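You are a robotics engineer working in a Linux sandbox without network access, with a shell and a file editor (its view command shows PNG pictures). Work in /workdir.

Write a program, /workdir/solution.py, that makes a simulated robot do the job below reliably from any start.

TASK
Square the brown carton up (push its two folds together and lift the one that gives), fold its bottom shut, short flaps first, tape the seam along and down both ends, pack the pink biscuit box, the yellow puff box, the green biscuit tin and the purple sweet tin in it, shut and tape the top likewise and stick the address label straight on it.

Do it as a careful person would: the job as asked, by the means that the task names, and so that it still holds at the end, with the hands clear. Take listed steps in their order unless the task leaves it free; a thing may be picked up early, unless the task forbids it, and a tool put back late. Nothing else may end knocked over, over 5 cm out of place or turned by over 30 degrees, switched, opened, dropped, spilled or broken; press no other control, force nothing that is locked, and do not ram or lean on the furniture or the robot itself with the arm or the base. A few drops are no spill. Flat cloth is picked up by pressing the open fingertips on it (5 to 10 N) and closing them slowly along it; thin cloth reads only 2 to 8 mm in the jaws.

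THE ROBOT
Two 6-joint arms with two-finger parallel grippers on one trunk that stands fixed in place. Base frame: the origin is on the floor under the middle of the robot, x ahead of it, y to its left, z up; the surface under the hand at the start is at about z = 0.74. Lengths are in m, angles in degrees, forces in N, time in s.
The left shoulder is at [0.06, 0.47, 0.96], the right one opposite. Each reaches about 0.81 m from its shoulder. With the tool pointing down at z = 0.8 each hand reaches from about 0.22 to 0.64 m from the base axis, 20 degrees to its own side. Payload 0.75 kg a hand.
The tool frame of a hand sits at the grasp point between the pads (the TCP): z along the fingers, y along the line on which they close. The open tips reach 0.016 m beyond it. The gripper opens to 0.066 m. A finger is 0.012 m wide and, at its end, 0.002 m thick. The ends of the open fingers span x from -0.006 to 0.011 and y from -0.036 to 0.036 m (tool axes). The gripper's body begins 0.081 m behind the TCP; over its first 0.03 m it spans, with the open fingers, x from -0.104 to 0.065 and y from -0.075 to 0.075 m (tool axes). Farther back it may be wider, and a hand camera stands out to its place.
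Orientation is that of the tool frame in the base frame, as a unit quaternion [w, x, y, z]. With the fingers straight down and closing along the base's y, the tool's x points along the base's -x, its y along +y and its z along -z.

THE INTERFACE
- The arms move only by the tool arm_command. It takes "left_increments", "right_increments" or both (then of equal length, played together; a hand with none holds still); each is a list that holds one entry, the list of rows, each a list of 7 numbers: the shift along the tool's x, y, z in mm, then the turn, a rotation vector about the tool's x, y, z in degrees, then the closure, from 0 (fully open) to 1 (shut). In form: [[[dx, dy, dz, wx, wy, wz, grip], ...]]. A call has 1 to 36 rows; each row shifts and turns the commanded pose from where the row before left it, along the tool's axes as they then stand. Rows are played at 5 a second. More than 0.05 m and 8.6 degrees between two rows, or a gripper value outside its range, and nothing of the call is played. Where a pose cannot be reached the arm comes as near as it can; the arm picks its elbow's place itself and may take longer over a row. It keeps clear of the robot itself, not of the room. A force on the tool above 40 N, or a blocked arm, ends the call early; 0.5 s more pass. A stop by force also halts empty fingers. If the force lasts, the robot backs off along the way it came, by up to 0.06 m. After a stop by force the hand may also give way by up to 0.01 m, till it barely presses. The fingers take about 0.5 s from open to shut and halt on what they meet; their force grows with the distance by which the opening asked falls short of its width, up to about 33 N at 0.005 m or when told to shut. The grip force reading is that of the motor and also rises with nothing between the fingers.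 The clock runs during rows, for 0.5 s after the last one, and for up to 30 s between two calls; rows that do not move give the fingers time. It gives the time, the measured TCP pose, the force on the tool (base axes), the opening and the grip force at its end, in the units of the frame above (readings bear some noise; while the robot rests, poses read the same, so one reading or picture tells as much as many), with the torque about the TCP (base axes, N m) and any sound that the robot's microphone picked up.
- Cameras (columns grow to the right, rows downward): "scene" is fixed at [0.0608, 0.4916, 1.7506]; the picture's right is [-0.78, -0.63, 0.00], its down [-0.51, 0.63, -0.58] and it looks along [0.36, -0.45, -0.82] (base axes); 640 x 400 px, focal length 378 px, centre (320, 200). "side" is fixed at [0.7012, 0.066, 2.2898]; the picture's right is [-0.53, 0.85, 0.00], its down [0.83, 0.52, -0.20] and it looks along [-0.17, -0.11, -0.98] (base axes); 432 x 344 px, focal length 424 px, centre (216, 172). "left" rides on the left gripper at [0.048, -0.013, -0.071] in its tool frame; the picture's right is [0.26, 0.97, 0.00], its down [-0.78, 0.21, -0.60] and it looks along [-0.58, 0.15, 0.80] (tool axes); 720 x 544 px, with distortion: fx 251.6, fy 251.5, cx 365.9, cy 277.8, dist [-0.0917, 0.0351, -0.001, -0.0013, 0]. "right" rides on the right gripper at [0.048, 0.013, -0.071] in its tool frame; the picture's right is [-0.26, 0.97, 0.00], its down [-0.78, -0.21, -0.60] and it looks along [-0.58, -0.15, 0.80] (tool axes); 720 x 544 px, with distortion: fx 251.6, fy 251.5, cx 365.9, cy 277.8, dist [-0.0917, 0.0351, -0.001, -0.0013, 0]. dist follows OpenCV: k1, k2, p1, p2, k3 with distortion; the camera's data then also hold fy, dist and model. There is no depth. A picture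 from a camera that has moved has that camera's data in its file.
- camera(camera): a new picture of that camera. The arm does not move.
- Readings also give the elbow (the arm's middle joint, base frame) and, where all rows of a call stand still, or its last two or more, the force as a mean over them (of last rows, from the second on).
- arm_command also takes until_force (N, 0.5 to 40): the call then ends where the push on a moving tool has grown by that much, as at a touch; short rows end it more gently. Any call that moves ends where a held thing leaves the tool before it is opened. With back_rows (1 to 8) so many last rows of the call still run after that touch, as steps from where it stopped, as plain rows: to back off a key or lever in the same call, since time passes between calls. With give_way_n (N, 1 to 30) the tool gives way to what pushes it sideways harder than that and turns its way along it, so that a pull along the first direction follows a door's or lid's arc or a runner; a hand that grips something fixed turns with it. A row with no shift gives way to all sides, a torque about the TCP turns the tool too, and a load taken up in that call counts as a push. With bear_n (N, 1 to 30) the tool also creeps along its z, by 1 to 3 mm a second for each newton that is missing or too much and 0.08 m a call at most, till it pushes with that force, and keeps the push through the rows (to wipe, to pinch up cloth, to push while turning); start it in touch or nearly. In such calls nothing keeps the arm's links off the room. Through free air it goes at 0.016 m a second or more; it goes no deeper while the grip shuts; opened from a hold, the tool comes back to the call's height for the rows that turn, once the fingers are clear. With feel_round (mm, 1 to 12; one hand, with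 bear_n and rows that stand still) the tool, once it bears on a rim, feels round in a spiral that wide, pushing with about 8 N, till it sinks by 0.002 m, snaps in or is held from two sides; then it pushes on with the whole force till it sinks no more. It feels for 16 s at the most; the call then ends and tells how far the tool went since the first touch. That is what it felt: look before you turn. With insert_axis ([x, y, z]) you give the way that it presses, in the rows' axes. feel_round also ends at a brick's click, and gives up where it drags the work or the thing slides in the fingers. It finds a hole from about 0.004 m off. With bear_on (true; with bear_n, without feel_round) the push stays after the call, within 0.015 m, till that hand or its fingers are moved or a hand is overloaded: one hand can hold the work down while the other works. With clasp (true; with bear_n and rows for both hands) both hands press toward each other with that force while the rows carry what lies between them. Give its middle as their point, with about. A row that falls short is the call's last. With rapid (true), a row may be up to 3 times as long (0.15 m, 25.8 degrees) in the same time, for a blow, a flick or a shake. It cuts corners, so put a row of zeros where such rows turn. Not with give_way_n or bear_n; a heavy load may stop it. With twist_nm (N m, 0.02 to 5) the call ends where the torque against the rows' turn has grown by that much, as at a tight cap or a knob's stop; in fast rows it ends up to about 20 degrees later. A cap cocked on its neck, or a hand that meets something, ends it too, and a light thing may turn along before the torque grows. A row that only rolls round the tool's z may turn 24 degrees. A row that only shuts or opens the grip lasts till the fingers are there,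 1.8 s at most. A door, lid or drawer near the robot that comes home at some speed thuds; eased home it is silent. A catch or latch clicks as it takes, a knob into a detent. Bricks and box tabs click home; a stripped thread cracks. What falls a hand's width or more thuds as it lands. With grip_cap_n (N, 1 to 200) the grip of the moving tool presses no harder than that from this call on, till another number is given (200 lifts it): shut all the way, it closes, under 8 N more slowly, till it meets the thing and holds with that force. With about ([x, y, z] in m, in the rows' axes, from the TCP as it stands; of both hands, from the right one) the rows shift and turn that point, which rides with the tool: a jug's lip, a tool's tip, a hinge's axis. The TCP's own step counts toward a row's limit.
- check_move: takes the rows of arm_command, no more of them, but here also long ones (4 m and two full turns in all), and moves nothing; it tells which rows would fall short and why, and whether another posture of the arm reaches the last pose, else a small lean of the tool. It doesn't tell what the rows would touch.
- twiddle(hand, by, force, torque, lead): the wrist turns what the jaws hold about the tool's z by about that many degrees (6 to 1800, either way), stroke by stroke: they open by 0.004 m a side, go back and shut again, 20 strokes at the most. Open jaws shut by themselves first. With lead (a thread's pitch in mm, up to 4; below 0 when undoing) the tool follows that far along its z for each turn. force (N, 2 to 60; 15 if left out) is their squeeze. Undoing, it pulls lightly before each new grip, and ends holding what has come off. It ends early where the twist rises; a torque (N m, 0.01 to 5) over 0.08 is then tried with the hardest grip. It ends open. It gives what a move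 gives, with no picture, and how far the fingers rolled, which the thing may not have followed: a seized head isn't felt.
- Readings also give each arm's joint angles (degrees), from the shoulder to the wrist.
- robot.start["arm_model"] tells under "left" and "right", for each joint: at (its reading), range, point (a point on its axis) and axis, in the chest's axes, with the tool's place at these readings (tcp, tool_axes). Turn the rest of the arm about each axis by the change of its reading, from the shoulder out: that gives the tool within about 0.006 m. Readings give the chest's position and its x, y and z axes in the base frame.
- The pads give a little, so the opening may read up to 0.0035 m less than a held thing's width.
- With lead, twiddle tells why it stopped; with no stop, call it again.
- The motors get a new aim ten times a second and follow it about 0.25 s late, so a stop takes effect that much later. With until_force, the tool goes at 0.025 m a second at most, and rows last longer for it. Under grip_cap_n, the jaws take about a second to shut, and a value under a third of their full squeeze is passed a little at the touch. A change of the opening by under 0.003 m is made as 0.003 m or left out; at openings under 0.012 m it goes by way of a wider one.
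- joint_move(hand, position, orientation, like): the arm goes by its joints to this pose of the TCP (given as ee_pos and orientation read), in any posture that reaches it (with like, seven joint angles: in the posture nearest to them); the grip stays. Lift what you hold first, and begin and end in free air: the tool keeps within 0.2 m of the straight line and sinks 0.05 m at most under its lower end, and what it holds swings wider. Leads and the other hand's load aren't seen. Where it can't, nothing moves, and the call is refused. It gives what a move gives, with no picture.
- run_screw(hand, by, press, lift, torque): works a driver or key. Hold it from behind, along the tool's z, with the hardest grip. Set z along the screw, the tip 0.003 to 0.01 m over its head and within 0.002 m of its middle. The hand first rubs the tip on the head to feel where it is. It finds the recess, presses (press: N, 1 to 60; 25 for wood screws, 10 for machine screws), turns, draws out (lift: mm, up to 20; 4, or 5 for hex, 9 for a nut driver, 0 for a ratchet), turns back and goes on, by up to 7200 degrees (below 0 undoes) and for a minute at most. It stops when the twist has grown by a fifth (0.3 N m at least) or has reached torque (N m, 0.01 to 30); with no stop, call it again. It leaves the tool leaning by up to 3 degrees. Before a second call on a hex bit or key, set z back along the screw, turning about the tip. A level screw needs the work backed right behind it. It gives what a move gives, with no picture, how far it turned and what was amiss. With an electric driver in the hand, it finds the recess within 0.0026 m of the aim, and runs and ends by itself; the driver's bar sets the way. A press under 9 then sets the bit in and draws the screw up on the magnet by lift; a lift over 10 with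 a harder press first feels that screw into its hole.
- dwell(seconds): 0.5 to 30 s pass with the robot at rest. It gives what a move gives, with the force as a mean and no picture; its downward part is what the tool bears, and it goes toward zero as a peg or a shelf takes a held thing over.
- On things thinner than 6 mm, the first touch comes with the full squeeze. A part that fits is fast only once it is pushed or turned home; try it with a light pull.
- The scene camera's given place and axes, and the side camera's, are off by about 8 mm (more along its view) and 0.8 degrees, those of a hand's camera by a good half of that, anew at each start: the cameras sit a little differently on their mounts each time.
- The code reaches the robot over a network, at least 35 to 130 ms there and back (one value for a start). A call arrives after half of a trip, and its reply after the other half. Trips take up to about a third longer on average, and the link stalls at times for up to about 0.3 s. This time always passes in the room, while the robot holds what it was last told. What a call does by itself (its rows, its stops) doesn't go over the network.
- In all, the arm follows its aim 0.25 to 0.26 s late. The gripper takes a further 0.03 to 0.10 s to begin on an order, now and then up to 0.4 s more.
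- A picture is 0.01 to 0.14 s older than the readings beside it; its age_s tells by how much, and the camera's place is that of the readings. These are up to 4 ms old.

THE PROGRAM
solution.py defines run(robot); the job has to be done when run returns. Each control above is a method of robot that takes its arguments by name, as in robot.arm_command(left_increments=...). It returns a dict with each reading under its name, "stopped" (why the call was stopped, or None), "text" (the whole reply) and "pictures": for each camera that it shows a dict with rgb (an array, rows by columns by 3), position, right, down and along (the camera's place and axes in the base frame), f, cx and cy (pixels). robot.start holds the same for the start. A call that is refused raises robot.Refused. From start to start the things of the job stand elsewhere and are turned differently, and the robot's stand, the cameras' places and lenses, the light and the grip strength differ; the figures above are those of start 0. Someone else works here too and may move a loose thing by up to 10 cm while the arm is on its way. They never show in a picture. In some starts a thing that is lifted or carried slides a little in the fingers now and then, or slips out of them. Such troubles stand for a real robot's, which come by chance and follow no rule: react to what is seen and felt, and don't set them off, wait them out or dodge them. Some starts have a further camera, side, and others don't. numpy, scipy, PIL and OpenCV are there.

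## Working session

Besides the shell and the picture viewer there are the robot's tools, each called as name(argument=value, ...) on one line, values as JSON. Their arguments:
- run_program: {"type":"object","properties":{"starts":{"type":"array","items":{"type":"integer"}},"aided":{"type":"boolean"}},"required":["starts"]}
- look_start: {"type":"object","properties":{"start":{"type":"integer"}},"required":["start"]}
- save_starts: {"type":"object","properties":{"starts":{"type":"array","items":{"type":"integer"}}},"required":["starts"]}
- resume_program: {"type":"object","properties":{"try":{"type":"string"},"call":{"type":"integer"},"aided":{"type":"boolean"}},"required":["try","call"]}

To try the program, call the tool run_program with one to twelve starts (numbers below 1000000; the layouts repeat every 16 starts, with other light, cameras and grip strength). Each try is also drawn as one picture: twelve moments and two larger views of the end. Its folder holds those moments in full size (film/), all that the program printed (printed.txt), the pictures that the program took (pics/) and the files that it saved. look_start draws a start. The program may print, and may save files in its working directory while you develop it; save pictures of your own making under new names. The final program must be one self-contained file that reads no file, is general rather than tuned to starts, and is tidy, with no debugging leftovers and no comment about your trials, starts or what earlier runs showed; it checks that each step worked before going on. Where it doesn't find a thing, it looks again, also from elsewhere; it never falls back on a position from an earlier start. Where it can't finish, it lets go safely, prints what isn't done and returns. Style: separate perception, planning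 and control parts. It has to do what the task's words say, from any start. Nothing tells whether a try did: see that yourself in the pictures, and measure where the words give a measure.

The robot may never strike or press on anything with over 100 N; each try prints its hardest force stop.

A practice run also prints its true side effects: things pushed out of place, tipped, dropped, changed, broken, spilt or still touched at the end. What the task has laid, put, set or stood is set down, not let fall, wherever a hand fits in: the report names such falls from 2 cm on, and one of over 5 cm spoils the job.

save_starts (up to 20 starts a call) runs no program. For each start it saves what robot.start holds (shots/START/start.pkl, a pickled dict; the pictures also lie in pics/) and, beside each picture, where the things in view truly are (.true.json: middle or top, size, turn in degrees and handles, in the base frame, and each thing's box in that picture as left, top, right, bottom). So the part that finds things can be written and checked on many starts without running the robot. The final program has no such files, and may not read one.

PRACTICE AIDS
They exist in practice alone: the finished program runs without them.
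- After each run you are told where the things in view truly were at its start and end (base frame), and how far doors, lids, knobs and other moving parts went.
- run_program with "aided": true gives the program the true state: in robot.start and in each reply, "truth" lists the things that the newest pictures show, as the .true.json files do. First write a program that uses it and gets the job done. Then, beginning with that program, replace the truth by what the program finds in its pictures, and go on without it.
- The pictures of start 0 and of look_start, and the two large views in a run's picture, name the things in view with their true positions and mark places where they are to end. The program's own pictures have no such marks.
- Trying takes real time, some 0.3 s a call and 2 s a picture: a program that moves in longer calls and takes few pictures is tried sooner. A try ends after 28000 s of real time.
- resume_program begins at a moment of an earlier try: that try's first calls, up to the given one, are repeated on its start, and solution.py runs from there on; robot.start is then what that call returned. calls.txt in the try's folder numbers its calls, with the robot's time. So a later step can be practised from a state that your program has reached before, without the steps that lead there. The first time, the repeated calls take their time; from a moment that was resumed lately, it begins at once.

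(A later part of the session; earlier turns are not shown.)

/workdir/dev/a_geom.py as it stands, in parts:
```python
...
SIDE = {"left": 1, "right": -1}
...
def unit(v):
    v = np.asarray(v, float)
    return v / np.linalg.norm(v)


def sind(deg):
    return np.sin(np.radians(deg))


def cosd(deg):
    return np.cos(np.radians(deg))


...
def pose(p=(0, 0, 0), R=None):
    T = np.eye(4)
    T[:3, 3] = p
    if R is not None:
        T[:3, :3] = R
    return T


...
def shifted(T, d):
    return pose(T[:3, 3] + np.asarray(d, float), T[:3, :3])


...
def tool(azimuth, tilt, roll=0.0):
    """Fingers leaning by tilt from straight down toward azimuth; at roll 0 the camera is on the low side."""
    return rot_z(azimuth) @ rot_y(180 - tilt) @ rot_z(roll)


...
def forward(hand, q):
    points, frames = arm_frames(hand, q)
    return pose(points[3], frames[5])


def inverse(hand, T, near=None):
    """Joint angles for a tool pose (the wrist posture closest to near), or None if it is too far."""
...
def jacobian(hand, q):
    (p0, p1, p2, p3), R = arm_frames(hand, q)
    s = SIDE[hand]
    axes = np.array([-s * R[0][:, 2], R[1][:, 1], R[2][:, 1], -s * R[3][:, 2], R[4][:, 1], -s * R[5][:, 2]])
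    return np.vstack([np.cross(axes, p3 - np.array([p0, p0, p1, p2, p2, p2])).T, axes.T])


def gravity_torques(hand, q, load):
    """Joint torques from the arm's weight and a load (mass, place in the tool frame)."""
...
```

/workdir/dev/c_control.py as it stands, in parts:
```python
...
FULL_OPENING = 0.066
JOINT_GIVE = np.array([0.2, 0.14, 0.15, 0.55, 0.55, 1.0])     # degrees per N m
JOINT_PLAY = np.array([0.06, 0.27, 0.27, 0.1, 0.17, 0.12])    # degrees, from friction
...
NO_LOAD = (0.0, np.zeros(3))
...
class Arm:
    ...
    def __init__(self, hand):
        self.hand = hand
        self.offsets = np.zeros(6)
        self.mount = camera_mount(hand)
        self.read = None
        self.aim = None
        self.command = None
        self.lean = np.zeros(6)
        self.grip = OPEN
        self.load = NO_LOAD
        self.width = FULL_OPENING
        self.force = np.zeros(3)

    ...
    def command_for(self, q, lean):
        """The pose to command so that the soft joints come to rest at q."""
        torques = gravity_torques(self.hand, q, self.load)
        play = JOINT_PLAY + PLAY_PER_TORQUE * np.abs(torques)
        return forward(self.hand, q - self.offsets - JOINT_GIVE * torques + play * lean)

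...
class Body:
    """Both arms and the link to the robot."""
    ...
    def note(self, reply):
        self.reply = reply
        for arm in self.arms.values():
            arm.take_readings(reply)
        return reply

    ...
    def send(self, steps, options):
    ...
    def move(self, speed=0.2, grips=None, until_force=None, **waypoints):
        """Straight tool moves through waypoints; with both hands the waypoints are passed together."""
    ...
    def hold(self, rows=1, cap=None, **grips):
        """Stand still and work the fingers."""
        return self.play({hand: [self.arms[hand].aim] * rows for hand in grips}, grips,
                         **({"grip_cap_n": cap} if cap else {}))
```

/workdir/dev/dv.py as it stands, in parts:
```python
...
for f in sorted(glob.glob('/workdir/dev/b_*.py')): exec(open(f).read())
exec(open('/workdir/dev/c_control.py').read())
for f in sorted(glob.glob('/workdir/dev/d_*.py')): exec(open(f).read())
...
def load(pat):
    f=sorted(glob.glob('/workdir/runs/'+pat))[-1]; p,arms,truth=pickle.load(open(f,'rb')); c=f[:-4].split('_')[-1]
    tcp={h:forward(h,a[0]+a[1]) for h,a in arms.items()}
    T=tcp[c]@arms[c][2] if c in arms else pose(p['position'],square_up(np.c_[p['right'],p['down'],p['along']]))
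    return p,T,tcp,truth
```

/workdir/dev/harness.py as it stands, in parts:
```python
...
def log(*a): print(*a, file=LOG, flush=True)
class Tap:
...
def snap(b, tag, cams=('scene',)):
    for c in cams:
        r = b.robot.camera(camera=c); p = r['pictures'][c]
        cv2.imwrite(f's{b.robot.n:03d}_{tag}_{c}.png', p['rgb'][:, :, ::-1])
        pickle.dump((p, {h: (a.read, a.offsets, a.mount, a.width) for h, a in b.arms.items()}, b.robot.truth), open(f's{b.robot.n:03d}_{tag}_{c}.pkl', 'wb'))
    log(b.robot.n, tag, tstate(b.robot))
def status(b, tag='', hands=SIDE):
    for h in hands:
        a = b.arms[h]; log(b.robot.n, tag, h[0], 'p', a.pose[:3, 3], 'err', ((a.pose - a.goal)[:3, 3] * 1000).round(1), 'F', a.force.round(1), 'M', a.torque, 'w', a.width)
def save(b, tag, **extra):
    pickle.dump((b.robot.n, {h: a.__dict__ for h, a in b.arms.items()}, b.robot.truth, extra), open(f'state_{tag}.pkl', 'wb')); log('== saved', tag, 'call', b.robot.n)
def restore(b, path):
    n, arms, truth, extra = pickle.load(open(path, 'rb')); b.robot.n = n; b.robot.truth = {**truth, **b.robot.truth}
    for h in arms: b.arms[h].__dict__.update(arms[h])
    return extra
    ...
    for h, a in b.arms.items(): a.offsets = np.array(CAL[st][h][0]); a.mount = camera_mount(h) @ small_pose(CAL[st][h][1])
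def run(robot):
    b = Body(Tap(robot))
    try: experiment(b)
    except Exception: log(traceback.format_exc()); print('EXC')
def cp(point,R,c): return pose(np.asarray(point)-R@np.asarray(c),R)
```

```bash
cd /workdir; dev/last "s*scene.png s*right.png" -c 5 -s 0.5
```

```text
010_start2/
18 pre l p [0.45  0.167 0.758] err [ 0.5  1.  -1.4] F [-3.8  3.1  3.2] M [ 0.   -0.05  0.07] w 0.0657
18 pre r p [ 0.449 -0.227  0.758] err [-1.  -1.4 -1.3] F [-3.9 -1.2  2.2] M [-0.02  0.07  0.07] w 0.066
19 clasp8 l p [0.457 0.165 0.757] err [ 7.2 -0.9 -2.7] F [-5.2  7.9  4.2] M [ 0.11  0.1  -0.22] w 0.066
19 clasp8 r p [ 0.457 -0.227  0.757] err [ 6.8 -1.1 -2.2] F [-4.  -7.1  2.9] M [-0.07  0.14  0.21] w 0.066
21 c8 carton [0.454, 0.044, 0.742] yaw -90.0 tilt 0 bbf~0 btf=0 bw=178 fbf~0 ftf=0 lbf=0 ltf=0 lw=2 rbf=-0 rtf=-0 rw=2 
22 clasp14 l p [0.458 0.165 0.757] err [ 7.7 -1.2 -3. ] F [-11.5  16.5  11.2] M [ 0.21  0.17 -0.29] w 0.0653
22 clasp14 r p [ 0.463 -0.227  0.758] err [12.6 -1.1 -2. ] F [ -4.3 -12.9   5.3] M [-0.14  0.21  0.36] w 0.066
24 c14 carton [0.455, 0.044, 0.742] yaw -90.0 tilt 0 bbf~0 btf=0 bw=178 fbf~0 ftf~0 lbf=0 ltf=0 lw=2 rbf=-0 rtf=-0 rw=2 
25 clasp20 l p [0.461 0.164 0.756] err [11.2 -2.  -3.2] F [-16.9  24.4  19.3] M [ 0.31  0.6  -0.61] w 0.066
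25 clasp20 r p [ 0.47  -0.228  0.758] err [19.6 -1.7 -1.6] F [ -4.2 -17.3   7.4] M [-0.23  0.18  0.54] w 0.066
27 c20 carton [0.458, 0.043, 0.742] yaw -90.0 tilt 0 bbf~0 btf=0 bw=178 fbf~0 ftf~0 lbf=0 ltf=0 lw=2 rbf=-0 rtf=-0 rw=2 
   ! 28 38.3 stopped in row 3 (left hand): the force on the tool passed its limit at 40 N (the readings are from after the stop); the commanded pose is now the measured one
28 clasp26 l p [0.463 0.164 0.757] err [12.6 -2.3 -3. ] F [-18.5  26.8  21.4] M [ 0.06 -0.1   0.02] w 0.0657
28 clasp26 r p [ 0.472 -0.229  0.758] err [22.2 -2.7 -1.2] F [ -3.5 -18.6   7.3] M [-0.06 -0.07  0.05] w 0.066
30 c26 carton [0.459, 0.043, 0.742] yaw -90.0 tilt 0 bbf~0 btf=0 bw=178 fbf~0 ftf~0 lbf=0 ltf=0 lw=2 rbf=-0 rtf=-0 rw=2 
   ! 31 40.9 stopped in row 10 (left hand): the force on the tool passed its limit at 40 N (the readings are from after the stop); the commanded pose is now the measured one
31 clasp30 l p [0.478 0.162 0.756] err [28.3 -4.2 -3.4] F [-9.2 13.8  8.5] M [ 0.11  0.07 -0.08] w 0.065
31 clasp30 r p [ 0.485 -0.23   0.758] err [35.3 -3.8 -1.4] F [ -6.2 -11.7   5.8] M [-0.1   0.46  0.16] w 0.066
33 c30 carton [0.475, 0.041, 0.742] yaw -90.0 tilt 0 bbf~0 btf=0 bw=178 fbf~0 ftf~0 lbf=0 ltf=0 lw=2 rbf=-0 rtf=-0 rw=2 
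```

```bash
cd /workdir/dev; cat > e2.py <<'E'
def cp(point,R,c): return pose(np.asarray(point)-R@np.asarray(c),R)
def experiment(b):
    restore(b,'../007_start2/state_low.pkl')
    Rl=tool(-90,25); Rr=tool(90,25); C=(-0.003,0,0.017)
    b.move(0.02,left=cp((0.45,0.154,0.7455),Rl,C),right=cp((0.45,-0.208,0.7455),Rr,C))
    status(b,'pre')
    b.move(0.04,right=cp((0.45,-0.200,0.775),Rr,C)); status(b,'lift'); snap(b,'lift',['scene','right','left']); save(b,'lift')
    for f in (8,12,16,20,23):
        z=[[[0,0,0,0,0,0,0]]*12]
        r=b.note(b.robot.arm_command(left_increments=z,right_increments=z,bear_n=f,clasp=True))
        status(b,f'clasp{f}'); snap(b,f'c{f}',['scene']); log(b.robot.truth['brown carton right wall'])
        if b.robot.truth['brown carton right wall']['now']>8: break
    snap(b,'end',['left','right'])
E
./mk e2.py
```

```text
(no output)
```

resume_program(try="007_start2", call=17, aided=true)

```text
start 2: the program ran to its end; ended at 37 s after 11 calls; force stops 0; side effects: post carton right is still touched; post carton back is still touched; post carton left is still touched; picture: runs/011_start2/film.png
truly, at the start (base frame, m): brown carton middle [0.45, 0.045, 0.742], turned -90.0 degrees; pink biscuit box middle [0.372, 0.39, 0.766], turned -90.0 degrees; brown carton inside top [0.407, 0.045, 0.818], turned -90.0 degrees; yellow puff box middle [0.468, 0.39, 0.766], turned -90.0 degrees; green biscuit tin middle [0.372, 0.282, 0.766], turned -90.0 degrees; purple sweet tin middle [0.468, 0.282, 0.766], turned -90.0 degrees; address label middle [0.654, -0.345, 0.815], turned -90.0 degrees; order board middle [0.42, 0.345, 0.744], turned -90.0 degrees; brown carton back bottom flap middle [0.363, -0.105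, 0.751], turned to 0.0 degrees (shut 90.0, open 0.0); brown carton front bottom flap middle [0.363, 0.045, 0.742], turned to 0.0 degrees (shut 90.0, open 0.0); brown carton left bottom flap middle [0.367, 0.08, 0.748], turned to 0.0 degrees (shut 90.0, open 0.0); brown carton right bottom flap middle [0.367, -0.14, 0.744], turned to -0.0 degrees (shut 90.0, open 0.0); brown carton back wall middle [0.45, -0.105, 0.751], turned to 178.0 degrees (shut 90.0, open 0.0); brown carton left wall middle [0.45, 0.08, 0.748], turned to 2.0 degrees (shut 90.0, open 0.0); brown carton right wall middle [0.45, -0.14, 0.744], turned to 2.0 degrees (shut 90.0, open 0.0); brown carton back top flap middle [0.536, -0.105, 0.751], turned to 0.0 degrees (shut 90.0, open 0.0)
truly, at the end (base frame, m): brown carton middle [0.454, 0.048, 0.742], turned -90.0 degrees; pink biscuit box middle [0.372, 0.39, 0.766], turned -90.0 degrees; brown carton inside top [0.412, 0.047, 0.819], turned -90.0 degrees; yellow puff box middle [0.468, 0.39, 0.766], turned -90.0 degrees; green biscuit tin middle [0.372, 0.282, 0.766], turned -90.0 degrees; purple sweet tin middle [0.468, 0.282, 0.766], turned -90.0 degrees; address label middle [0.654, -0.345, 0.815], turned -90.0 degrees; brown carton left wall middle [0.453, 0.086, 0.765], turned to 14.5 degrees (shut 90.0, open 0.0); brown carton right wall middle [0.455, -0.136, 0.76], turned to 14.5 degrees (shut 90.0, open 0.0); brown carton left top flap middle [0.536, 0.086, 0.765], turned to 0.0 degrees (shut 90.0, open 0.0); brown carton right top flap middle [0.537, -0.135, 0.76], turned to -0.0 degrees (shut 90.0, open 0.0); brown carton back wall middle [0.455, -0.098, 0.783], turned to 165.5 degrees (shut 90.0, open 0.0); brown carton left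 bottom flap middle [0.371, 0.085, 0.765], turned to 0.0 degrees (shut 90.0, open 0.0); brown carton right bottom flap middle [0.373, -0.136, 0.76], turned to -0.0 degrees (shut 90.0, open 0.0); brown carton back top flap middle [0.541, -0.097, 0.783], turned to 0.0 degrees (shut 90.0, open 0.0); brown carton front top flap middle [0.54, 0.048, 0.742], turned to 0.1 degrees (shut 90.0, open 0.0)
truly, parts that move: brown carton back bottom flap turns from 90 (shut) to 0 (open) degrees: 0 at the start, 0 to 0 on the way, 0 at the end; brown carton front bottom flap turns from 90 (shut) to 0 (open) degrees: 0 at the start, 0 to 0 on the way, 0 at the end; brown carton left bottom flap turns from 90 (shut) to 0 (open) degrees: 0 at the start, 0 to 0 on the way, 0 at the end; brown carton right bottom flap turns from 90 (shut) to 0 (open) degrees: -0 at the start, -0 to -0 on the way, -0 at the end; brown carton back wall turns from 90 (shut) to 0 (open) degrees: 178 at the start, 165.5 to 178 on the way, 165.5 at the end; brown carton left wall turns from 90 (shut) to 0 (open) degrees: 2 at the start, 2 to 14.5 on the way, 14.5 at the end; brown carton right wall turns from 90 (shut) to 0 (open) degrees: 2 at the start, 2 to 14.5 on the way, 14.5 at the end; brown carton back top flap turns from 90 (shut) to 0 (open) degrees: 0 at the start, 0 to 0 on the way, 0 at the end
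```

```bash
cd /workdir; dev/last "s*left.png s*right.png" -c 2 -s 1
```

```text
011_start2/
18 pre l p [0.451 0.168 0.758] err [ 1.2  4.2 -1.5] F [-3.9  4.8  3.7] M [ 0.01  0.   -0.01] w 0.0657
18 pre r p [ 0.452 -0.225  0.758] err [ 1.9 -7.3 -2. ] F [-4.2 -3.8  2.1] M [-0.01  0.05  0.07] w 0.066
19 lift l p [0.452 0.169 0.758] err [ 2.   5.  -1.6] F [-3.3  5.3  2.3] M [-0.01  0.02 -0.05] w 0.0657
19 lift r p [ 0.454 -0.223  0.785] err [  3.6 -12.9  -4.2] F [-0.5 -3.8 -4.9] M [-0.02 -0.12  0.03] w 0.066
22 lift carton [0.45, 0.047, 0.749] yaw -90.0 tilt 4 bbf~0 btf=0 bw=178 fbf~0 ftf=0 lbf=0 ltf=0 lw=2 rbf=-0 rtf=-0 rw=2 
== saved lift call 22
23 clasp8 l p [0.457 0.17  0.757] err [ 6.6  5.6 -2.9] F [-5.2  9.2  3. ] M [ 0.06  0.07 -0.13] w 0.0657
23 clasp8 r p [ 0.461 -0.221  0.79 ] err [ 11.3 -11.    0.9] F [-1.9 -8.2 -1.4] M [-0.09 -0.07  0.24] w 0.066
24 c8 carton [0.451, 0.049, 0.751] yaw -89.0 tilt 4 bbf~0 btf=0 bw=178 fbf~0 ftf=0 lbf=0 ltf=0 lw=2 rbf=-0 rtf=-0 rw=2 
{'name': 'brown carton right wall', 'centre': [0.454, -0.136, 0.767], 'moves': 'turns', 'axis': [-1.0, -0.01, 0.01], 'pivot': [0.453, -0.061, 0.76], 'now': 2.0, 'shut_open': [90.0, 0.0], 'at': 34.1}
25 clasp12 l p [0.459 0.168 0.757] err [ 9.4  4.4 -3. ] F [-8.6 14.8  6.3] M [ 0.17  0.27 -0.37] w 0.066
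25 clasp12 r p [ 0.467 -0.218  0.794] err [16.7 -8.3  4.5] F [ -3.7 -12.2   1.3] M [-0.13  0.08  0.34] w 0.066
26 c12 carton [0.454, 0.048, 0.742] yaw -90.0 tilt 0 bbf~0 btf=0 bw=166 fbf~0 ftf=0 lbf=0 ltf=0 lw=14 rbf=-0 rtf=-0 rw=14 
{'name': 'brown carton right wall', 'centre': [0.455, -0.136, 0.76], 'moves': 'turns', 'axis': [-1.0, -0.01, 0.0], 'pivot': [0.454, -0.062, 0.744], 'now': 14.5, 'shut_open': [90.0, 0.0], 'at': 37.1}
28 end carton [0.454, 0.048, 0.742] yaw -90.0 tilt 0 bbf~0 btf=0 bw=166 fbf~0 ftf=0 lbf=0 ltf=0 lw=14 rbf=-0 rtf=-0 rw=14 
```

View /workdir/v/a.png

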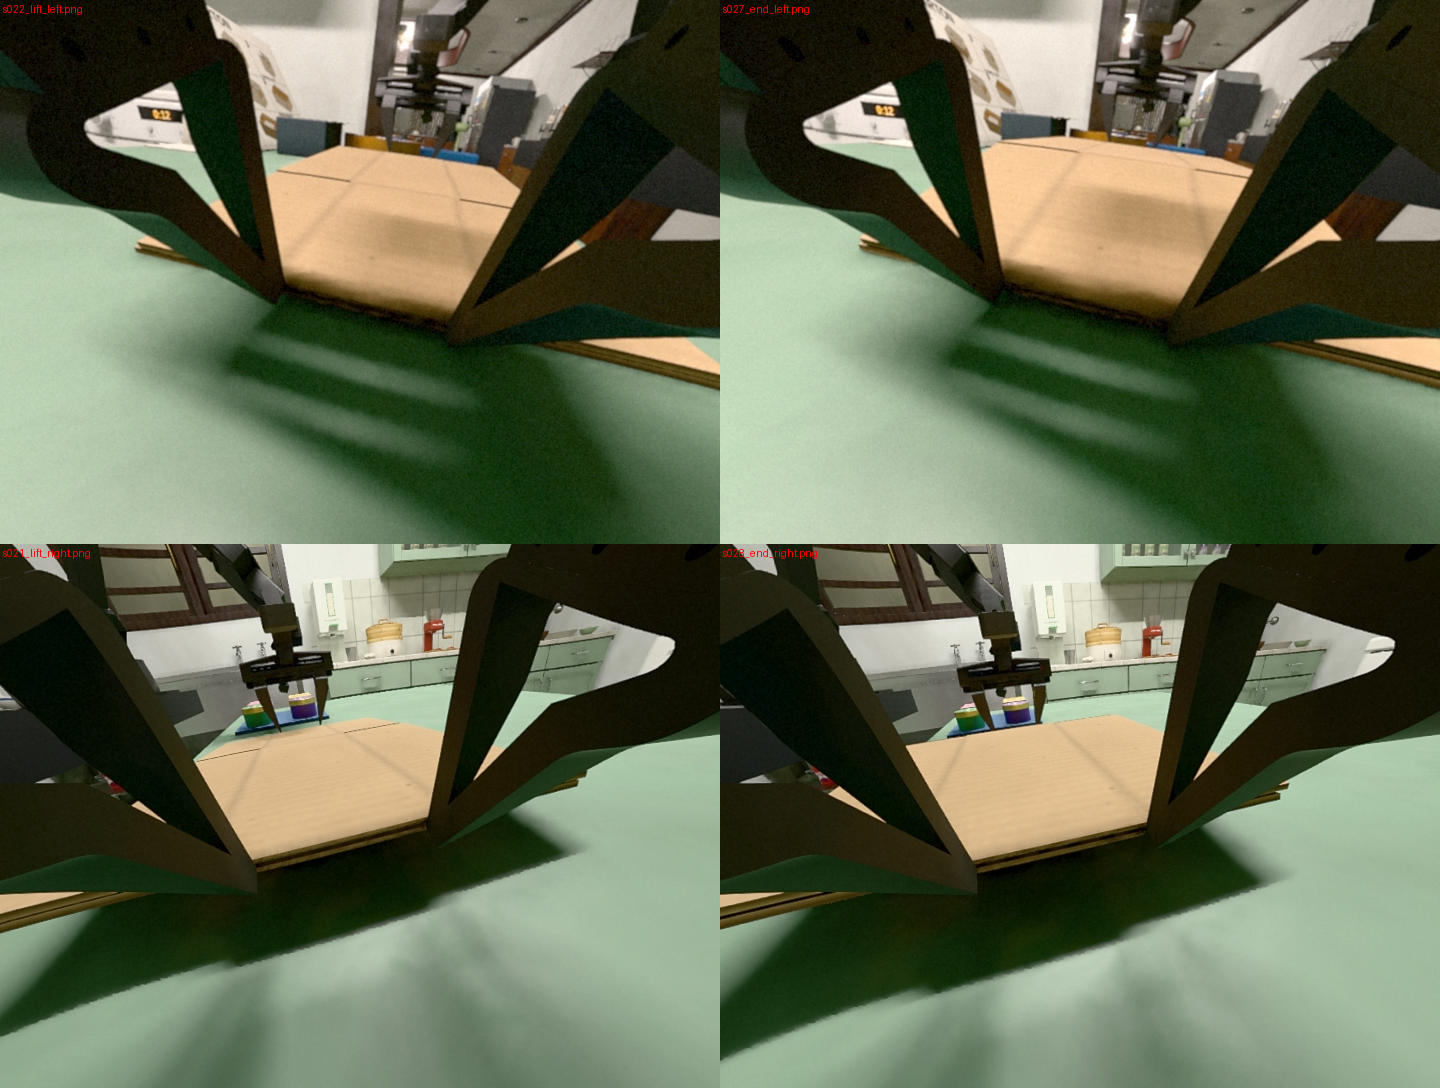

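```bash
cd /workdir/dev; cat >> harness.py <<'E'
def cp(point,R,c): return pose(np.asarray(point)-R@np.asarray(c),R)
def resync(b,hands=SIDE):
    for h in hands:
        a=b.arms[h]; a.aim=a.joints; a.lean=np.zeros(6); a.command=a.command_for(a.aim,a.lean)
def ang(b,n): return b.robot.truth['brown carton '+n]['now']
E
cat > e2.py <<'E'
def experiment(b):
    restore(b,'../011_start2/state_lift.pkl'); b.robot.n=28; b.note(b.robot.start)
    old={h:b.arms[h].command for h in SIDE}
    b.hold(3,left=0,right=0); status(b,'still')
    resync(b)
    Rl=tool(-90,25); Rr=tool(90,25); C=(-0.003,0,0.017)
    def arc(t,r=0.146,R=Rr,d=0.012): return cp((0.455,-0.062-r*cosd(t)-0.0035*sind(t),0.7435+r*sind(t)-d),R,C)
    last=15
    for t in (30,50):
        b.move(0.05,right=[arc(a) for a in np.linspace(last,t,5)[1:]]); last=t; status(b,f'a{t}'); snap(b,f'a{t}',['scene'])
    b.move(0.05,left=cp((0.455,0.160,0.762),tool(-90,55),C),right=arc(65,R=tool(90,50))); last=65; status(b,'tilt'); snap(b,'tilt')
    Rr=tool(90,55)
    for t in (90,100,110):
        b.move(0.05,right=[arc(a,R=Rr) for a in np.linspace(last,t,5)[1:]]); last=t; status(b,f'a{t}'); snap(b,f'a{t}',['scene'])
        b.move(0.05,right=[arc(a,R=Rr) for a in np.linspace(last,t-30,5)[1:]]); last=t-30; snap(b,f'r{t}',['scene'])
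        b.robot.dwell(seconds=5); snap(b,f'w{t}',['scene']); save(b,f'r{t}')
        if ang(b,'left wall')>88: break
E
./mk e2.py
```

```text
(no output)
```

resume_program(try="011_start2", call=28, aided=true)

```text
start 2: the program ran to its end; ended at 77 s after 25 calls; force stops 0; side effects: post carton right is still touched; post carton left is still touched; picture: runs/012_start2/film.png
truly, at the start (base frame, m): brown carton middle [0.45, 0.045, 0.742], turned -90.0 degrees; pink biscuit box middle [0.372, 0.39, 0.766], turned -90.0 degrees; brown carton inside top [0.407, 0.045, 0.818], turned -90.0 degrees; yellow puff box middle [0.468, 0.39, 0.766], turned -90.0 degrees; green biscuit tin middle [0.372, 0.282, 0.766], turned -90.0 degrees; purple sweet tin middle [0.468, 0.282, 0.766], turned -90.0 degrees; address label middle [0.654, -0.345, 0.815], turned -90.0 degrees; order board middle [0.42, 0.345, 0.744], turned -90.0 degrees; brown carton back bottom flap middle [0.363, -0.105, 0.751], turned to 0.0 degrees (shut 90.0, open 0.0); brown carton front bottom flap middle [0.363, 0.045, 0.742], turned to 0.0 degrees (shut 90.0, open 0.0); brown carton left bottom flap middle [0.367, 0.08, 0.748], turned to 0.0 degrees (shut 90.0, open 0.0); brown carton right bottom flap middle [0.367, -0.14, 0.744], turned to -0.0 degrees (shut 90.0, open 0.0); brown carton back wall middle [0.45, -0.105, 0.751], turned to 178.0 degrees (shut 90.0, open 0.0); brown carton left wall middle [0.45, 0.08, 0.748], turned to 2.0 degrees (shut 90.0, open 0.0); brown carton right wall middle [0.45, -0.14, 0.744], turned to 2.0 degrees (shut 90.0, open 0.0); brown carton back top flap middle [0.536, -0.105, 0.751], turned to 0.0 degrees (shut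 90.0, open 0.0)
truly, at the end (base frame, m): brown carton middle [0.471, 0.044, 0.798], turned -89.0 degrees; pink biscuit box middle [0.372, 0.39, 0.766], turned -90.0 degrees; brown carton inside top [0.428, 0.082, 0.864], turned -89.0 degrees; yellow puff box middle [0.468, 0.39, 0.766], turned -90.0 degrees; green biscuit tin middle [0.372, 0.282, 0.766], turned -90.0 degrees; address label middle [0.654, -0.345, 0.815], turned -90.0 degrees; brown carton right wall middle [0.472, -0.081, 0.924], turned to 36.4 degrees (shut 90.0, open 0.0); brown carton left wall middle [0.47, 0.112, 0.813], turned to 36.4 degrees (shut 90.0, open 0.0); brown carton right bottom flap middle [0.39, -0.081, 0.924], turned to 1.4 degrees (shut 90.0, open 0.0); brown carton left bottom flap middle [0.388, 0.11, 0.813], turned to 1.5 degrees (shut 90.0, open 0.0); brown carton back wall middle [0.472, -0.013, 0.939], turned to 143.6 degrees (shut 90.0, open 0.0); brown carton back bottom flap middle [0.385, -0.014, 0.939], turned to -0.1 degrees (shut 90.0, open 0.0); brown carton right top flap middle [0.555, -0.08, 0.924], turned to -0.0 degrees (shut 90.0, open 0.0); brown carton left top flap middle [0.553, 0.113, 0.813], turned to 0.0 degrees (shut 90.0, open 0.0); brown carton front bottom flap middle [0.385, 0.042, 0.797], turned to -0.4 degrees (shut 90.0, open 0.0); brown carton back top flap middle [0.558, -0.012, 0.939], turned to 0.0 degrees (shut 90.0, open 0.0)
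truly, parts that move: brown carton back bottom flap turns from 90 (shut) to 0 (open) degrees: 0 at the start, -0.1 to 0 on the way, -0.1 at the end; brown carton front bottom flap turns from 90 (shut) to 0 (open) degrees: 0 at the start, -0.4 to 0 on the way, -0.4 at the end; brown carton left bottom flap turns from 90 (shut) to 0 (open) degrees: 0 at the start, 0 to 1.8 on the way, 1.5 at the end; brown carton right bottom flap turns from 90 (shut) to 0 (open) degrees: -0 at the start, -0 to 1.9 on the way, 1.4 at the end; brown carton back wall turns from 90 (shut) to 0 (open) degrees: 178 at the start, 93.6 to 178 on the way, 143.6 at the end; brown carton left wall turns from 90 (shut) to 0 (open) degrees: 2 at the start, 2 to 86.5 on the way, 36.4 at the end; brown carton right wall turns from 90 (shut) to 0 (open) degrees: 2 at the start, 2 to 86.4 on the way, 36.4 at the end; brown carton back top flap turns from 90 (shut) to 0 (open) degrees: 0 at the start, 0 to 0 on the way, 0 at the end
```

```bash
cd /workdir; dev/last "s*_a*scene.png s*_w*scene.png" -c 3 -s 0.7
```

```text
012_start2/
29 still l p [0.46  0.168 0.757] err [ 9.6  4.5 -2.9] F [-10.2  17.3   8.5] M [ 0.17  0.33 -0.39] w 0.066
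29 still r p [ 0.467 -0.218  0.794] err [17.2 -8.4  4.6] F [ -3.6 -13.7   2.4] M [-0.13  0.08  0.35] w 0.066
30 a30 l p [0.46  0.168 0.757] err [ 0.1  0.  -0.1] F [-10.3  17.    8.8] M [ 0.11  0.38 -0.44] w 0.066
30 a30 r p [ 0.463 -0.212  0.813] err [  8.4 -11.9  -5.2] F [ -1.6 -17.5   1.8] M [-0.1   0.08  0.48] w 0.066
31 a30 carton [0.453, 0.047, 0.742] yaw -90.0 tilt 0 bbf~0 btf=0 bw=157 fbf~0 ftf=0 lbf=0 ltf=0 lw=23 rbf=-0 rtf=-0 rw=23 
32 a50 l p [0.46  0.168 0.757] err [ 0.2 -0.1 -0.1] F [-10.2  16.7   8.6] M [ 0.15  0.36 -0.5 ] w 0.066
32 a50 r p [ 0.467 -0.174  0.869] err [12.3 -5.4 11.7] F [ -1.2 -14.9  10.9] M [-0.08  0.41  0.48] w 0.066
33 a50 carton [0.454, 0.046, 0.743] yaw -89.0 tilt 0 bbf~0 btf=0 bw=131 fbf~0 ftf=0 lbf=0 ltf=0 lw=49 rbf=-0 rtf=-0 rw=49 
34 tilt l p [0.469 0.169 0.791] err [14.5 -7.  21.9] F [-3.6 12.3 31.6] M [3.28 0.58 0.05] w 0.0653
34 tilt r p [ 0.464 -0.126  0.895] err [ 9.5 16.  23. ] F [ 3.3 -5.7 18.4] M [0.12 0.46 0.14] w 0.0657
35 tilt carton [0.459, 0.04, 0.764] yaw -92.0 tilt 12 bbf~0 btf=0 bw=94 fbf~0 ftf=0 lbf=0 ltf=0 lw=86 rbf=-0 rtf=-0 rw=86 
36 a90 l p [0.445 0.153 0.768] err [-10.3 -22.2  -1.4] F [0.4 1.  2. ] M [-0.04  0.   -0.03] w 0.0657
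36 a90 r p [ 0.442 -0.057  0.886] err [-13.3  24.2   0.8] F [-2.7 -3.2  1.3] M [0.01 0.07 0.08] w 0.066
37 a90 carton [0.458, 0.046, 0.81] yaw -89.0 tilt 39 bbf=0 btf~0 bw=132 fbf=0 ftf~0 lbf=1 ltf=0 lw=48 rbf=1 rtf=-0 rw=48 
39 r90 carton [0.457, 0.033, 0.769] yaw -90.0 tilt 14 bbf=0 btf~0 bw=133 fbf=0 ftf~0 lbf=1 ltf=0 lw=47 rbf=1 rtf=-0 rw=47 
41 w90 carton [0.457, 0.033, 0.768] yaw -90.0 tilt 14 bbf=0 btf~0 bw=133 fbf=0 ftf~0 lbf=1 ltf=0 lw=47 rbf=1 rtf=-0 rw=47 
== saved r90 call 41
42 a100 l p [0.449 0.16  0.767] err [ -5.9 -15.5  -2.4] F [0.7 5.  1.8] M [-0.06  0.03  0.05] w 0.0657
42 a100 r p [ 0.454 -0.042  0.89 ] err [-0.7 13.7  6.9] F [ -7.2 -11.8   8.3] M [0.04 0.17 0.38] w 0.066
43 a100 carton [0.467, 0.059, 0.813] yaw -89.0 tilt 40 bbf=0 btf~0 bw=144 fbf=0 ftf~0 lbf=1 ltf=0 lw=36 rbf=1 rtf=-0 rw=36 
45 r100 carton [0.463, 0.039, 0.785] yaw -90.0 tilt 23 bbf=0 btf~0 bw=142 fbf=0 ftf~0 lbf=1 ltf=0 lw=38 rbf=1 rtf=-0 rw=38 
47 w100 carton [0.463, 0.039, 0.785] yaw -90.0 tilt 23 bbf=0 btf~0 bw=142 fbf=0 ftf~0 lbf=1 ltf=0 lw=38 rbf=1 rtf=-0 rw=38 
== saved r100 call 47
48 a110 l p [0.458 0.173 0.766] err [ 3.  -3.  -3.4] F [ 0.3 10.   4.8] M [0.05 0.02 0.  ] w 0.0657
48 a110 r p [ 0.471 -0.029  0.893] err [16.   1.6 16.9] F [ -6.5 -19.5  14. ] M [0.34 0.65 0.74] w 0.066
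49 a110 carton [0.483, 0.074, 0.814] yaw -88.0 tilt 41 bbf=-0 btf~0 bw=147 fbf=-0 ftf~0 lbf=2 ltf=0 lw=33 rbf=2 rtf=-0 rw=33 
51 r110 carton [0.471, 0.044, 0.798] yaw -89.0 tilt 31 bbf=-0 btf~0 bw=144 fbf=-0 ftf~0 lbf=2 ltf=0 lw=36 rbf=1 rtf=-0 rw=36 
53 w110 carton [0.471, 0.044, 0.798] yaw -89.0 tilt 31 bbf=-0 btf~0 bw=144 fbf=-0 ftf~0 lbf=2 ltf=0 lw=36 rbf=1 rtf=-0 rw=36 
== saved r110 call 53
```

View /workdir/v/a.png

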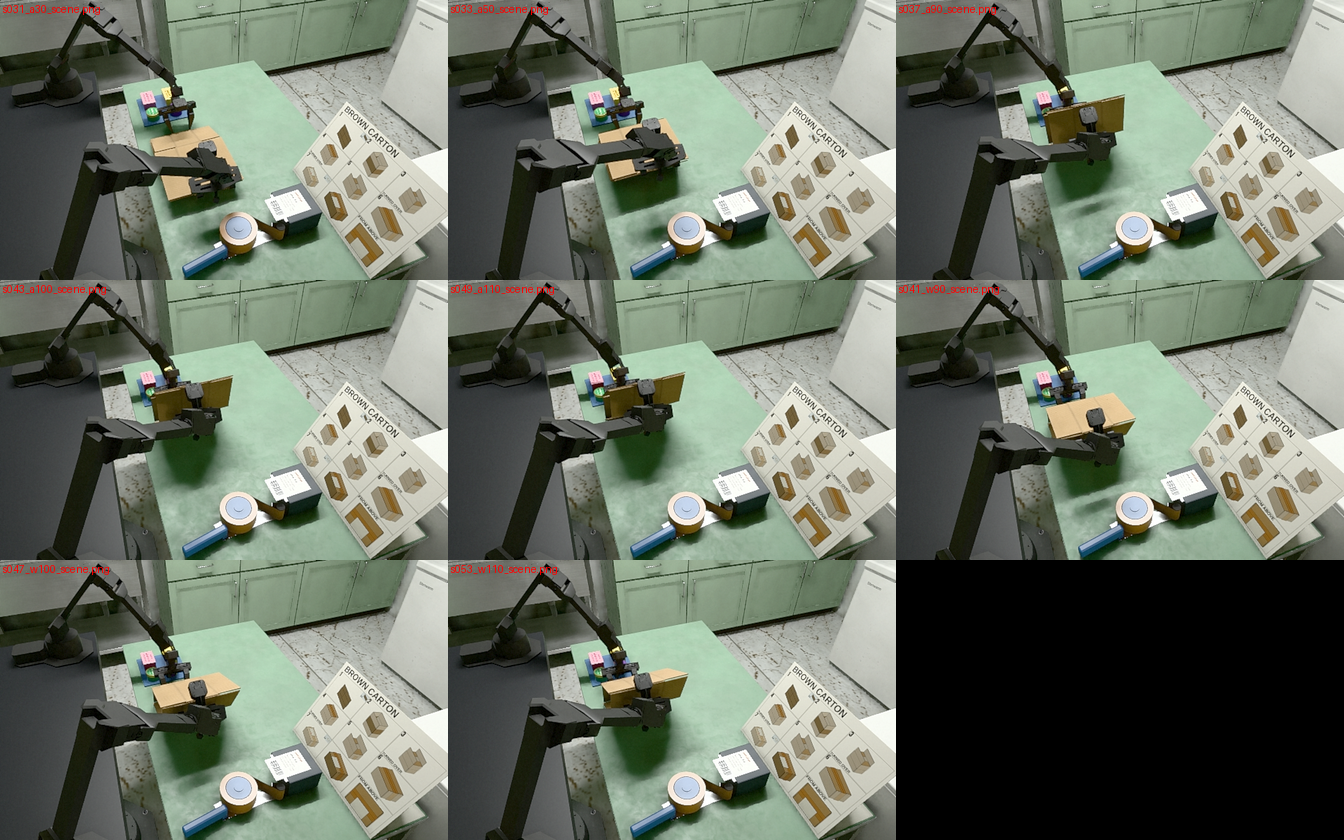

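```bash
cd /workdir/dev; python3 - <<'E'
s=open('harness.py').read()
s=s.replace("""def run(robot):
    b = Body(Tap(robot))
    try: experiment(b)
    except Exception: log(traceback.format_exc()); print('EXC')
""","""REC=[]
def run(robot):
    b = Body(Tap(robot)); send = b.send
    def spy(steps, options):
        r = send(steps, options)
        for h, a in b.arms.items():
            if a.command is not None: REC.append((b.robot.n, h, r, a.command.copy(), a.read.copy(), a.force.copy(), a.torque.copy(), a.aim.copy(), a.offsets.copy(), a.lean.copy()))
        return r
    b.send = spy
    try: experiment(b)
    except Exception: log(traceback.format_exc()); print('EXC')
    pickle.dump(REC, open('rec.pkl', 'wb'))
""")
open('harness.py','w').write(s)
s=open('c_control.py').read()
s=s.replace("JOINT_GIVE = np.array([0.2,","JOINT_GIVE = np.array([0.9,")
s=s.replace("        self.load = NO_LOAD\n","        self.load = NO_LOAD\n        self.push = np.zeros(3)\n")
s=s.replace("""        return forward(self.hand, q - self.offsets - JOINT_GIVE * torques + play * lean)""","""        torques = torques - jacobian(self.hand, q)[:3].T @ self.push
        return forward(self.hand, q - self.offsets - JOINT_GIVE * torques + play * lean)""")
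open('c_control.py','w').write(s)
E
cat > e2.py <<'E'
def experiment(b):
    restore(b,'../007_start2/state_low.pkl')
    L,R=b.arms['left'],b.arms['right']
    Rl=tool(-90,25); Rr=tool(90,25); C=(-0.003,0,0.017)
    def press(f,d=(0,1,0)): d=unit(d); R.push=f*d; L.push=-f*d
    Tl=cp((0.45,0.155,0.7455),Rl,C)
    b.move(0.02,left=Tl,right=cp((0.45,-0.215,0.7455),Rr,C)); status(b,'pre')
    press(4); b.hold(4,left=0,right=0); status(b,'p4')
    d=(0,1,-0.09)
    press(4,d); b.move(0.04,left=Tl,right=cp((0.45,-0.213,0.778),Rr,C)); status(b,'lift')
    for f in (7,10,12,14,16,18):
        press(f,d); b.hold(5,left=0,right=0); status(b,f'p{f}'); snap(b,f'c{f}',['scene'])
        if ang(b,'right wall')>8: break
    save(b,'pop')
    press(3); b.hold(5,left=0,right=0); status(b,'p3'); snap(b,'p3'); save(b,'p3')
    def arc(t,r=0.150,R=Rr,d=0.010): return cp((0.45,-0.065-r*cosd(t)-0.0035*sind(t),0.7435+r*sind(t)-d),R,C)
    last=15
    for t,f in ((30,2),(50,1)):
        press(f); b.move(0.05,left=Tl,right=[arc(a) for a in np.linspace(last,t,5)[1:]]); last=t; status(b,f'a{t}'); snap(b,f'a{t}',['scene'])
    save(b,'a50')
    press(0)
    b.move(0.05,left=[shifted(Tl,(0,0.005,0.012)),cp((0.45,0.162,0.765),tool(-90,52),C)],right=[arc(55),arc(65,R=tool(90,50))]); last=65; status(b,'tilt'); snap(b,'tilt')
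    Rr=tool(90,60)
    for t in (90,100,110):
        b.move(0.05,right=[arc(a,R=Rr) for a in np.linspace(last,t,5)[1:]]); last=t; status(b,f'a{t}'); snap(b,f'a{t}',['scene']); save(b,f'a{t}')
        b.move(0.05,right=[arc(a,R=Rr) for a in np.linspace(last,t-35,5)[1:]]); last=t-35; snap(b,f'r{t}',['scene'])
        b.robot.dwell(seconds=5); snap(b,f'w{t}',['scene']); save(b,f'r{t}')
        if ang(b,'left wall')>88: break
E
./mk e2.py
```

```text
(no output)
```

resume_program(try="007_start2", call=17, aided=true)

```text
start 2: the program ran to its end; ended at 79 s after 35 calls; force stops 0; side effects: post carton right is still touched; post carton left is still touched; picture: runs/013_start2/film.png
truly, at the start (base frame, m): brown carton middle [0.45, 0.045, 0.742], turned -90.0 degrees; pink biscuit box middle [0.372, 0.39, 0.766], turned -90.0 degrees; brown carton inside top [0.407, 0.045, 0.818], turned -90.0 degrees; yellow puff box middle [0.468, 0.39, 0.766], turned -90.0 degrees; green biscuit tin middle [0.372, 0.282, 0.766], turned -90.0 degrees; purple sweet tin middle [0.468, 0.282, 0.766], turned -90.0 degrees; address label middle [0.654, -0.345, 0.815], turned -90.0 degrees; order board middle [0.42, 0.345, 0.744], turned -90.0 degrees; brown carton back bottom flap middle [0.363, -0.105, 0.751], turned to 0.0 degrees (shut 90.0, open 0.0); brown carton front bottom flap middle [0.363, 0.045, 0.742], turned to 0.0 degrees (shut 90.0, open 0.0); brown carton left bottom flap middle [0.367, 0.08, 0.748], turned to 0.0 degrees (shut 90.0, open 0.0); brown carton right bottom flap middle [0.367, -0.14, 0.744], turned to -0.0 degrees (shut 90.0, open 0.0); brown carton back wall middle [0.45, -0.105, 0.751], turned to 178.0 degrees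 (shut 90.0, open 0.0); brown carton left wall middle [0.45, 0.08, 0.748], turned to 2.0 degrees (shut 90.0, open 0.0); brown carton right wall middle [0.45, -0.14, 0.744], turned to 2.0 degrees (shut 90.0, open 0.0); brown carton back top flap middle [0.536, -0.105, 0.751], turned to 0.0 degrees (shut 90.0, open 0.0)
truly, at the end (base frame, m): brown carton middle [0.447, 0.055, 0.784], turned -90.0 degrees; pink biscuit box middle [0.372, 0.39, 0.766], turned -90.0 degrees; brown carton inside top [0.406, 0.072, 0.86], turned -90.0 degrees; yellow puff box middle [0.468, 0.39, 0.766], turned -90.0 degrees; green biscuit tin middle [0.372, 0.282, 0.766], turned -90.0 degrees; purple sweet tin middle [0.473, 0.284, 0.766], turned -90.0 degrees; address label middle [0.654, -0.345, 0.815], turned -90.0 degrees; brown carton right wall middle [0.449, -0.098, 0.869], turned to 40.1 degrees (shut 90.0, open 0.0); brown carton left wall middle [0.447, 0.119, 0.823], turned to 40.1 degrees (shut 90.0, open 0.0); brown carton right top flap middle [0.531, -0.098, 0.868], turned to -0.0 degrees (shut 90.0, open 0.0); brown carton right bottom flap middle [0.366, -0.098, 0.87], turned to -0.0 degrees (shut 90.0, open 0.0); brown carton back wall middle [0.449, -0.034, 0.908], turned to 139.9 degrees (shut 90.0, open 0.0); brown carton left top flap middle [0.53, 0.12, 0.822], turned to 0.0 degrees (shut 90.0, open 0.0); brown carton left bottom flap middle [0.365, 0.119, 0.824], turned to 0.0 degrees (shut 90.0, open 0.0); brown carton back top flap middle [0.535, -0.034, 0.907], turned to 0.0 degrees (shut 90.0, open 0.0); brown carton back bottom flap middle [0.363, -0.034, 0.908], turned to 0.0 degrees (shut 90.0, open 0.0)
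truly, parts that move: brown carton back bottom flap turns from 90 (shut) to 0 (open) degrees: 0 at the start, 0 to 0 on the way, 0 at the end; brown carton front bottom flap turns from 90 (shut) to 0 (open) degrees: 0 at the start, 0 to 0 on the way, -0 at the end; brown carton left bottom flap turns from 90 (shut) to 0 (open) degrees: 0 at the start, 0 to 0 on the way, 0 at the end; brown carton right bottom flap turns from 90 (shut) to 0 (open) degrees: -0 at the start, -0 to -0 on the way, -0 at the end; brown carton back wall turns from 90 (shut) to 0 (open) degrees: 178 at the start, 89.6 to 178 on the way, 139.9 at the end; brown carton left wall turns from 90 (shut) to 0 (open) degrees: 2 at the start, 2 to 90.4 on the way, 40.1 at the end; brown carton right wall turns from 90 (shut) to 0 (open) degrees: 2 at the start, 2 to 90.4 on the way, 40.1 at the end; brown carton back top flap turns from 90 (shut) to 0 (open) degrees: 0 at the start, 0 to 0 on the way, 0 at the end
```

```bash
cd /workdir; dev/last | cut -c1-150; cat > dev/stiff.py <<'E'
exec(open('/workdir/dev/dv.py').read())
rows=[]
for f in sys.argv[1:]:
    for n,h,st,C,read,F,M,aim,off,lean in pickle.load(open(f,'rb')):
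        if st: continue
        qc=inverse(h,C,read); e=read-qc
        rows.append((e,jacobian(h,read).T@np.r_[F,M],gravity_torques(h,read,NO_LOAD)))
e,t,g=map(np.array,zip(*rows))
for j in range(6):
    A=np.c_[t[:,j],g[:,j]] if j in(1,2,4,3) else t[:,j:j+1]
    x=np.linalg.lstsq(A,e[:,j],rcond=None)[0]; print(j,x,'rms',np.std(A@x-e[:,j]).round(3),'range',t[:,j].min().round(2),t[:,j].max().round(2))
E
python3 dev/stiff.py runs/013*/rec.pkl
```

```text
013_start2/
18 pre l p [0.451 0.167 0.758] err [ 1.   1.6 -1.3] F [-3.9  3.4  3.2] M [ 0.   -0.07  0.07] w 0.0657
18 pre r p [ 0.449 -0.227  0.758] err [-0.7 -2.1 -1.6] F [-4.1 -2.1  2.1] M [0.01 0.07 0.02] w 0.066
19 p4 l p [0.45  0.166 0.758] err [ 0.5  1.4 -1.8] F [-2.8  6.1  2.3] M [ 0.   -0.03  0.04] w 0.0657
19 p4 r p [ 0.45  -0.227  0.758] err [ 0.2 -1.7 -1.2] F [-2.9 -6.   1.6] M [-0.09 -0.02  0.05] w 0.066
20 lift l p [0.451 0.166 0.758] err [ 0.6  1.4 -2.1] F [-2.8  6.7  2.2] M [ 0.07 -0.03  0.07] w 0.0657
20 lift r p [ 0.449 -0.225  0.787] err [-0.6 -2.3 -4.9] F [ 1.  -4.7 -3.2] M [-0.02 -0.12 -0.12] w 0.066
21 p7 l p [0.45  0.166 0.758] err [ 0.3  1.3 -2.1] F [-2.1  9.4  2.7] M [ 0.17 -0.08  0.04] w 0.0657
21 p7 r p [ 0.45  -0.225  0.79 ] err [-0.1 -2.  -2.6] F [ 3.4 -7.  -2.6] M [-0.19  0.04 -0.03] w 0.066
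22 c7 carton [0.45, 0.045, 0.75] yaw -90.0 tilt 4 bbf=0 btf~0 bw=178 fbf~0 ftf=0 lbf=0 ltf=0 lw=2 rbf=-0 rtf~-0 rw=2 
23 p10 l p [0.45  0.166 0.758] err [ 0.3  1.2 -2.1] F [-0.3 11.1  2.7] M [0.17 0.05 0.  ] w 0.0657
23 p10 r p [ 0.449 -0.225  0.79 ] err [-0.5 -1.8 -2.1] F [  1.2 -10.5  -2.1] M [-0.17 -0.1  -0.12] w 0.066
24 c10 carton [0.45, 0.045, 0.75] yaw -90.0 tilt 4 bbf=0 btf~0 bw=178 fbf~0 ftf=0 lbf=0 ltf=0 lw=2 rbf=-0 rtf~-0 rw=2 
25 p12 l p [0.45  0.166 0.758] err [-0.2  0.9 -2.1] F [ 0.7 12.2  2.1] M [0.16 0.09 0.03] w 0.0657
25 p12 r p [ 0.448 -0.223  0.791] err [-1.5  0.1 -1.4] F [  1.2 -11.7  -2.1] M [-0.19 -0.2  -0.18] w 0.066
26 c12 carton [0.45, 0.044, 0.742] yaw -89.0 tilt 0 bbf=0 btf~0 bw=167 fbf~0 ftf=0 lbf=0 ltf=0 lw=13 rbf=-0 rtf~-0 rw=13 
== saved pop call 26
27 p3 l p [0.449 0.165 0.757] err [-1.4  0.6 -2.6] F [-3.4  5.9  1.2] M [ 0.1   0.09 -0.04] w 0.0657
27 p3 r p [ 0.449 -0.224  0.791] err [-0.8 -1.  -1. ] F [ 1.2 -3.8 -2.7] M [-0.05  0.02  0.01] w 0.066
28 p3 carton [0.449, 0.045, 0.747] yaw -90.0 tilt 2 bbf=0 btf~0 bw=172 fbf~0 ftf=0 lbf=0 ltf=0 lw=8 rbf=-0 rtf~-0 rw=8 
== saved p3 call 28
29 a30 l p [0.452 0.17  0.757] err [ 2.2  4.8 -2.7] F [-0.6  4.7 -0.7] M [ 0.07  0.16 -0.09] w 0.0657
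29 a30 r p [ 0.454 -0.216  0.819] err [ 3.5 -9.9 -3.3] F [ 1.1 -5.5 -2.7] M [ 0.01 -0.17  0.02] w 0.066
30 a30 carton [0.452, 0.049, 0.756] yaw -90.0 tilt 7 bbf~0 btf=0 bw=173 fbf=0 ftf=0 lbf=0 ltf=0 lw=7 rbf=-0 rtf~-0 rw=7 
31 a50 l p [0.453 0.17  0.757] err [ 2.7  5.3 -2.9] F [-1.1  5.5  1.7] M [ 0.09 -0.17 -0.08] w 0.0657
31 a50 r p [ 0.453 -0.182  0.859] err [ 2.8 -8.2 -3.5] F [-1.3 -3.8 -1. ] M [-0.13 -0.12 -0.02] w 0.066
32 a50 carton [0.452, 0.048, 0.743] yaw -90.0 tilt 1 bbf=0 btf=0 bw=136 fbf~0 ftf=0 lbf=0 ltf=0 lw=44 rbf=-0 rtf=-0 rw=44 
== saved a50 call 32
33 tilt l p [0.451 0.181 0.77 ] err [ 1.   4.2 -2.9] F [0.4 2.2 0.5] M [ 0.18 -0.04 -0.05] w 0.0657
33 tilt r p [ 0.454 -0.152  0.879] err [ 4.  -5.1  0.4] F [ 0.5 -1.2  2.6] M [-0.09 -0.06  0.06] w 0.066
34 tilt carton [0.45, 0.055, 0.752] yaw -90.0 tilt 5 bbf~0 btf=0 bw=117 fbf=0 ftf=0 lbf=0 ltf=0 lw=63 rbf=-0 rtf=-0 rw=63 
35 a90 l p [0.452 0.183 0.77 ] err [ 1.6  6.  -3.2] F [-0.8  1.2  0.2] M [ 0.12 -0.06 -0.06] w 0.0657
35 a90 r p [ 0.456 -0.088  0.897] err [ 5.8 -3.3  7.5] F [-3.5 -3.4  8. ] M [0.17 0.34 0.15] w 0.066
36 a90 carton [0.451, 0.057, 0.753] yaw -90.0 tilt 6 bbf~0 btf=0 bw=90 fbf=-0 ftf=0 lbf=0 ltf=0 lw=90 rbf=-0 rtf=-0 rw=90 
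== saved a90 call 36
38 r90 carton [0.449, 0.053, 0.761] yaw -89.0 tilt 0 bbf=0 btf=0 bw=133 fbf~-0 ftf=0 lbf=0 ltf=0 lw=47 rbf=-0 rtf=-0 rw=47 
40 w90 carton [0.448, 0.052, 0.76] yaw -90.0 tilt 1 bbf=0 btf=0 bw=133 fbf~-0 ftf=0 lbf=0 ltf=0 lw=47 rbf~-0 rtf=-0 rw=47 
== saved r90 call 40
41 a100 l p [0.448 0.18  0.769] err [-1.8  2.5 -4. ] F [-1.1 -0.1  0.4] M [ 0.05 -0.01 -0.01] w 0.0657
41 a100 r p [ 0.45  -0.06   0.886] err [ 0.3 -1.2 -0.7] F [-4.5 -3.2  1.5] M [0.05 0.05 0.09] w 0.066
42 a100 carton [0.448, 0.064, 0.813] yaw -89.0 tilt 27 bbf=0 btf=0 bw=137 fbf~-0 ftf=0 lbf=0 ltf=0 lw=43 rbf=-0 rtf=-0 rw=43 
== saved a100 call 42
44 r100 carton [0.448, 0.053, 0.774] yaw -89.0 tilt 7 bbf=0 btf=0 bw=138 fbf~-0 ftf~0 lbf=0 ltf=0 lw=42 rbf=-0 rtf=-0 rw=42 
46 w100 carton [0.448, 0.053, 0.774] yaw -89.0 tilt 7 bbf=0 btf=0 bw=138 fbf~-0 ftf~0 lbf=0 ltf=0 lw=42 rbf=-0 rtf=-0 rw=42 
== saved r100 call 46
47 a110 l p [0.451 0.184 0.768] err [ 0.8  6.8 -4.9] F [ 0.1  3.9 -0.8] M [-0.08  0.07 -0.02] w 0.0657
47 a110 r p [ 0.458 -0.043  0.88 ] err [ 7.6 -9.9 -0.7] F [-3.2 -6.7  3.4] M [0.07 0.01 0.2 ] w 0.066
48 a110 carton [0.452, 0.071, 0.818] yaw -89.0 tilt 31 bbf=0 btf=0 bw=139 fbf~-0 ftf~0 lbf=0 ltf=0 lw=41 rbf=-0 rtf=-0 rw=41 
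== saved a110 call 48
50 r110 carton [0.447, 0.056, 0.784] yaw -90.0 tilt 13 bbf=0 btf=0 bw=140 fbf~-0 ftf~0 lbf=0 ltf=0 lw=40 rbf=-0 rtf=-0 rw=40 
52 w110 carton [0.447, 0.055, 0.784] yaw -90.0 tilt 13 bbf=0 btf=0 bw=140 fbf~-0 ftf~0 lbf=0 ltf=0 lw=40 rbf=-0 rtf=-0 rw=40 
== saved r110 call 52
0 [0.794] rms 0.418 range -5.07 0.71
1 [0.525 0.127] rms 0.392 range -3.69 1.52
2 [0.235 0.135] rms 0.158 range -0.97 2.07
3 [0.702 0.763] rms 0.206 range -1.54 0.6
4 [0.214 0.253] rms 0.177 range -1.13 1.42
5 [3.935] rms 0.265 range -0.15 0.22
```

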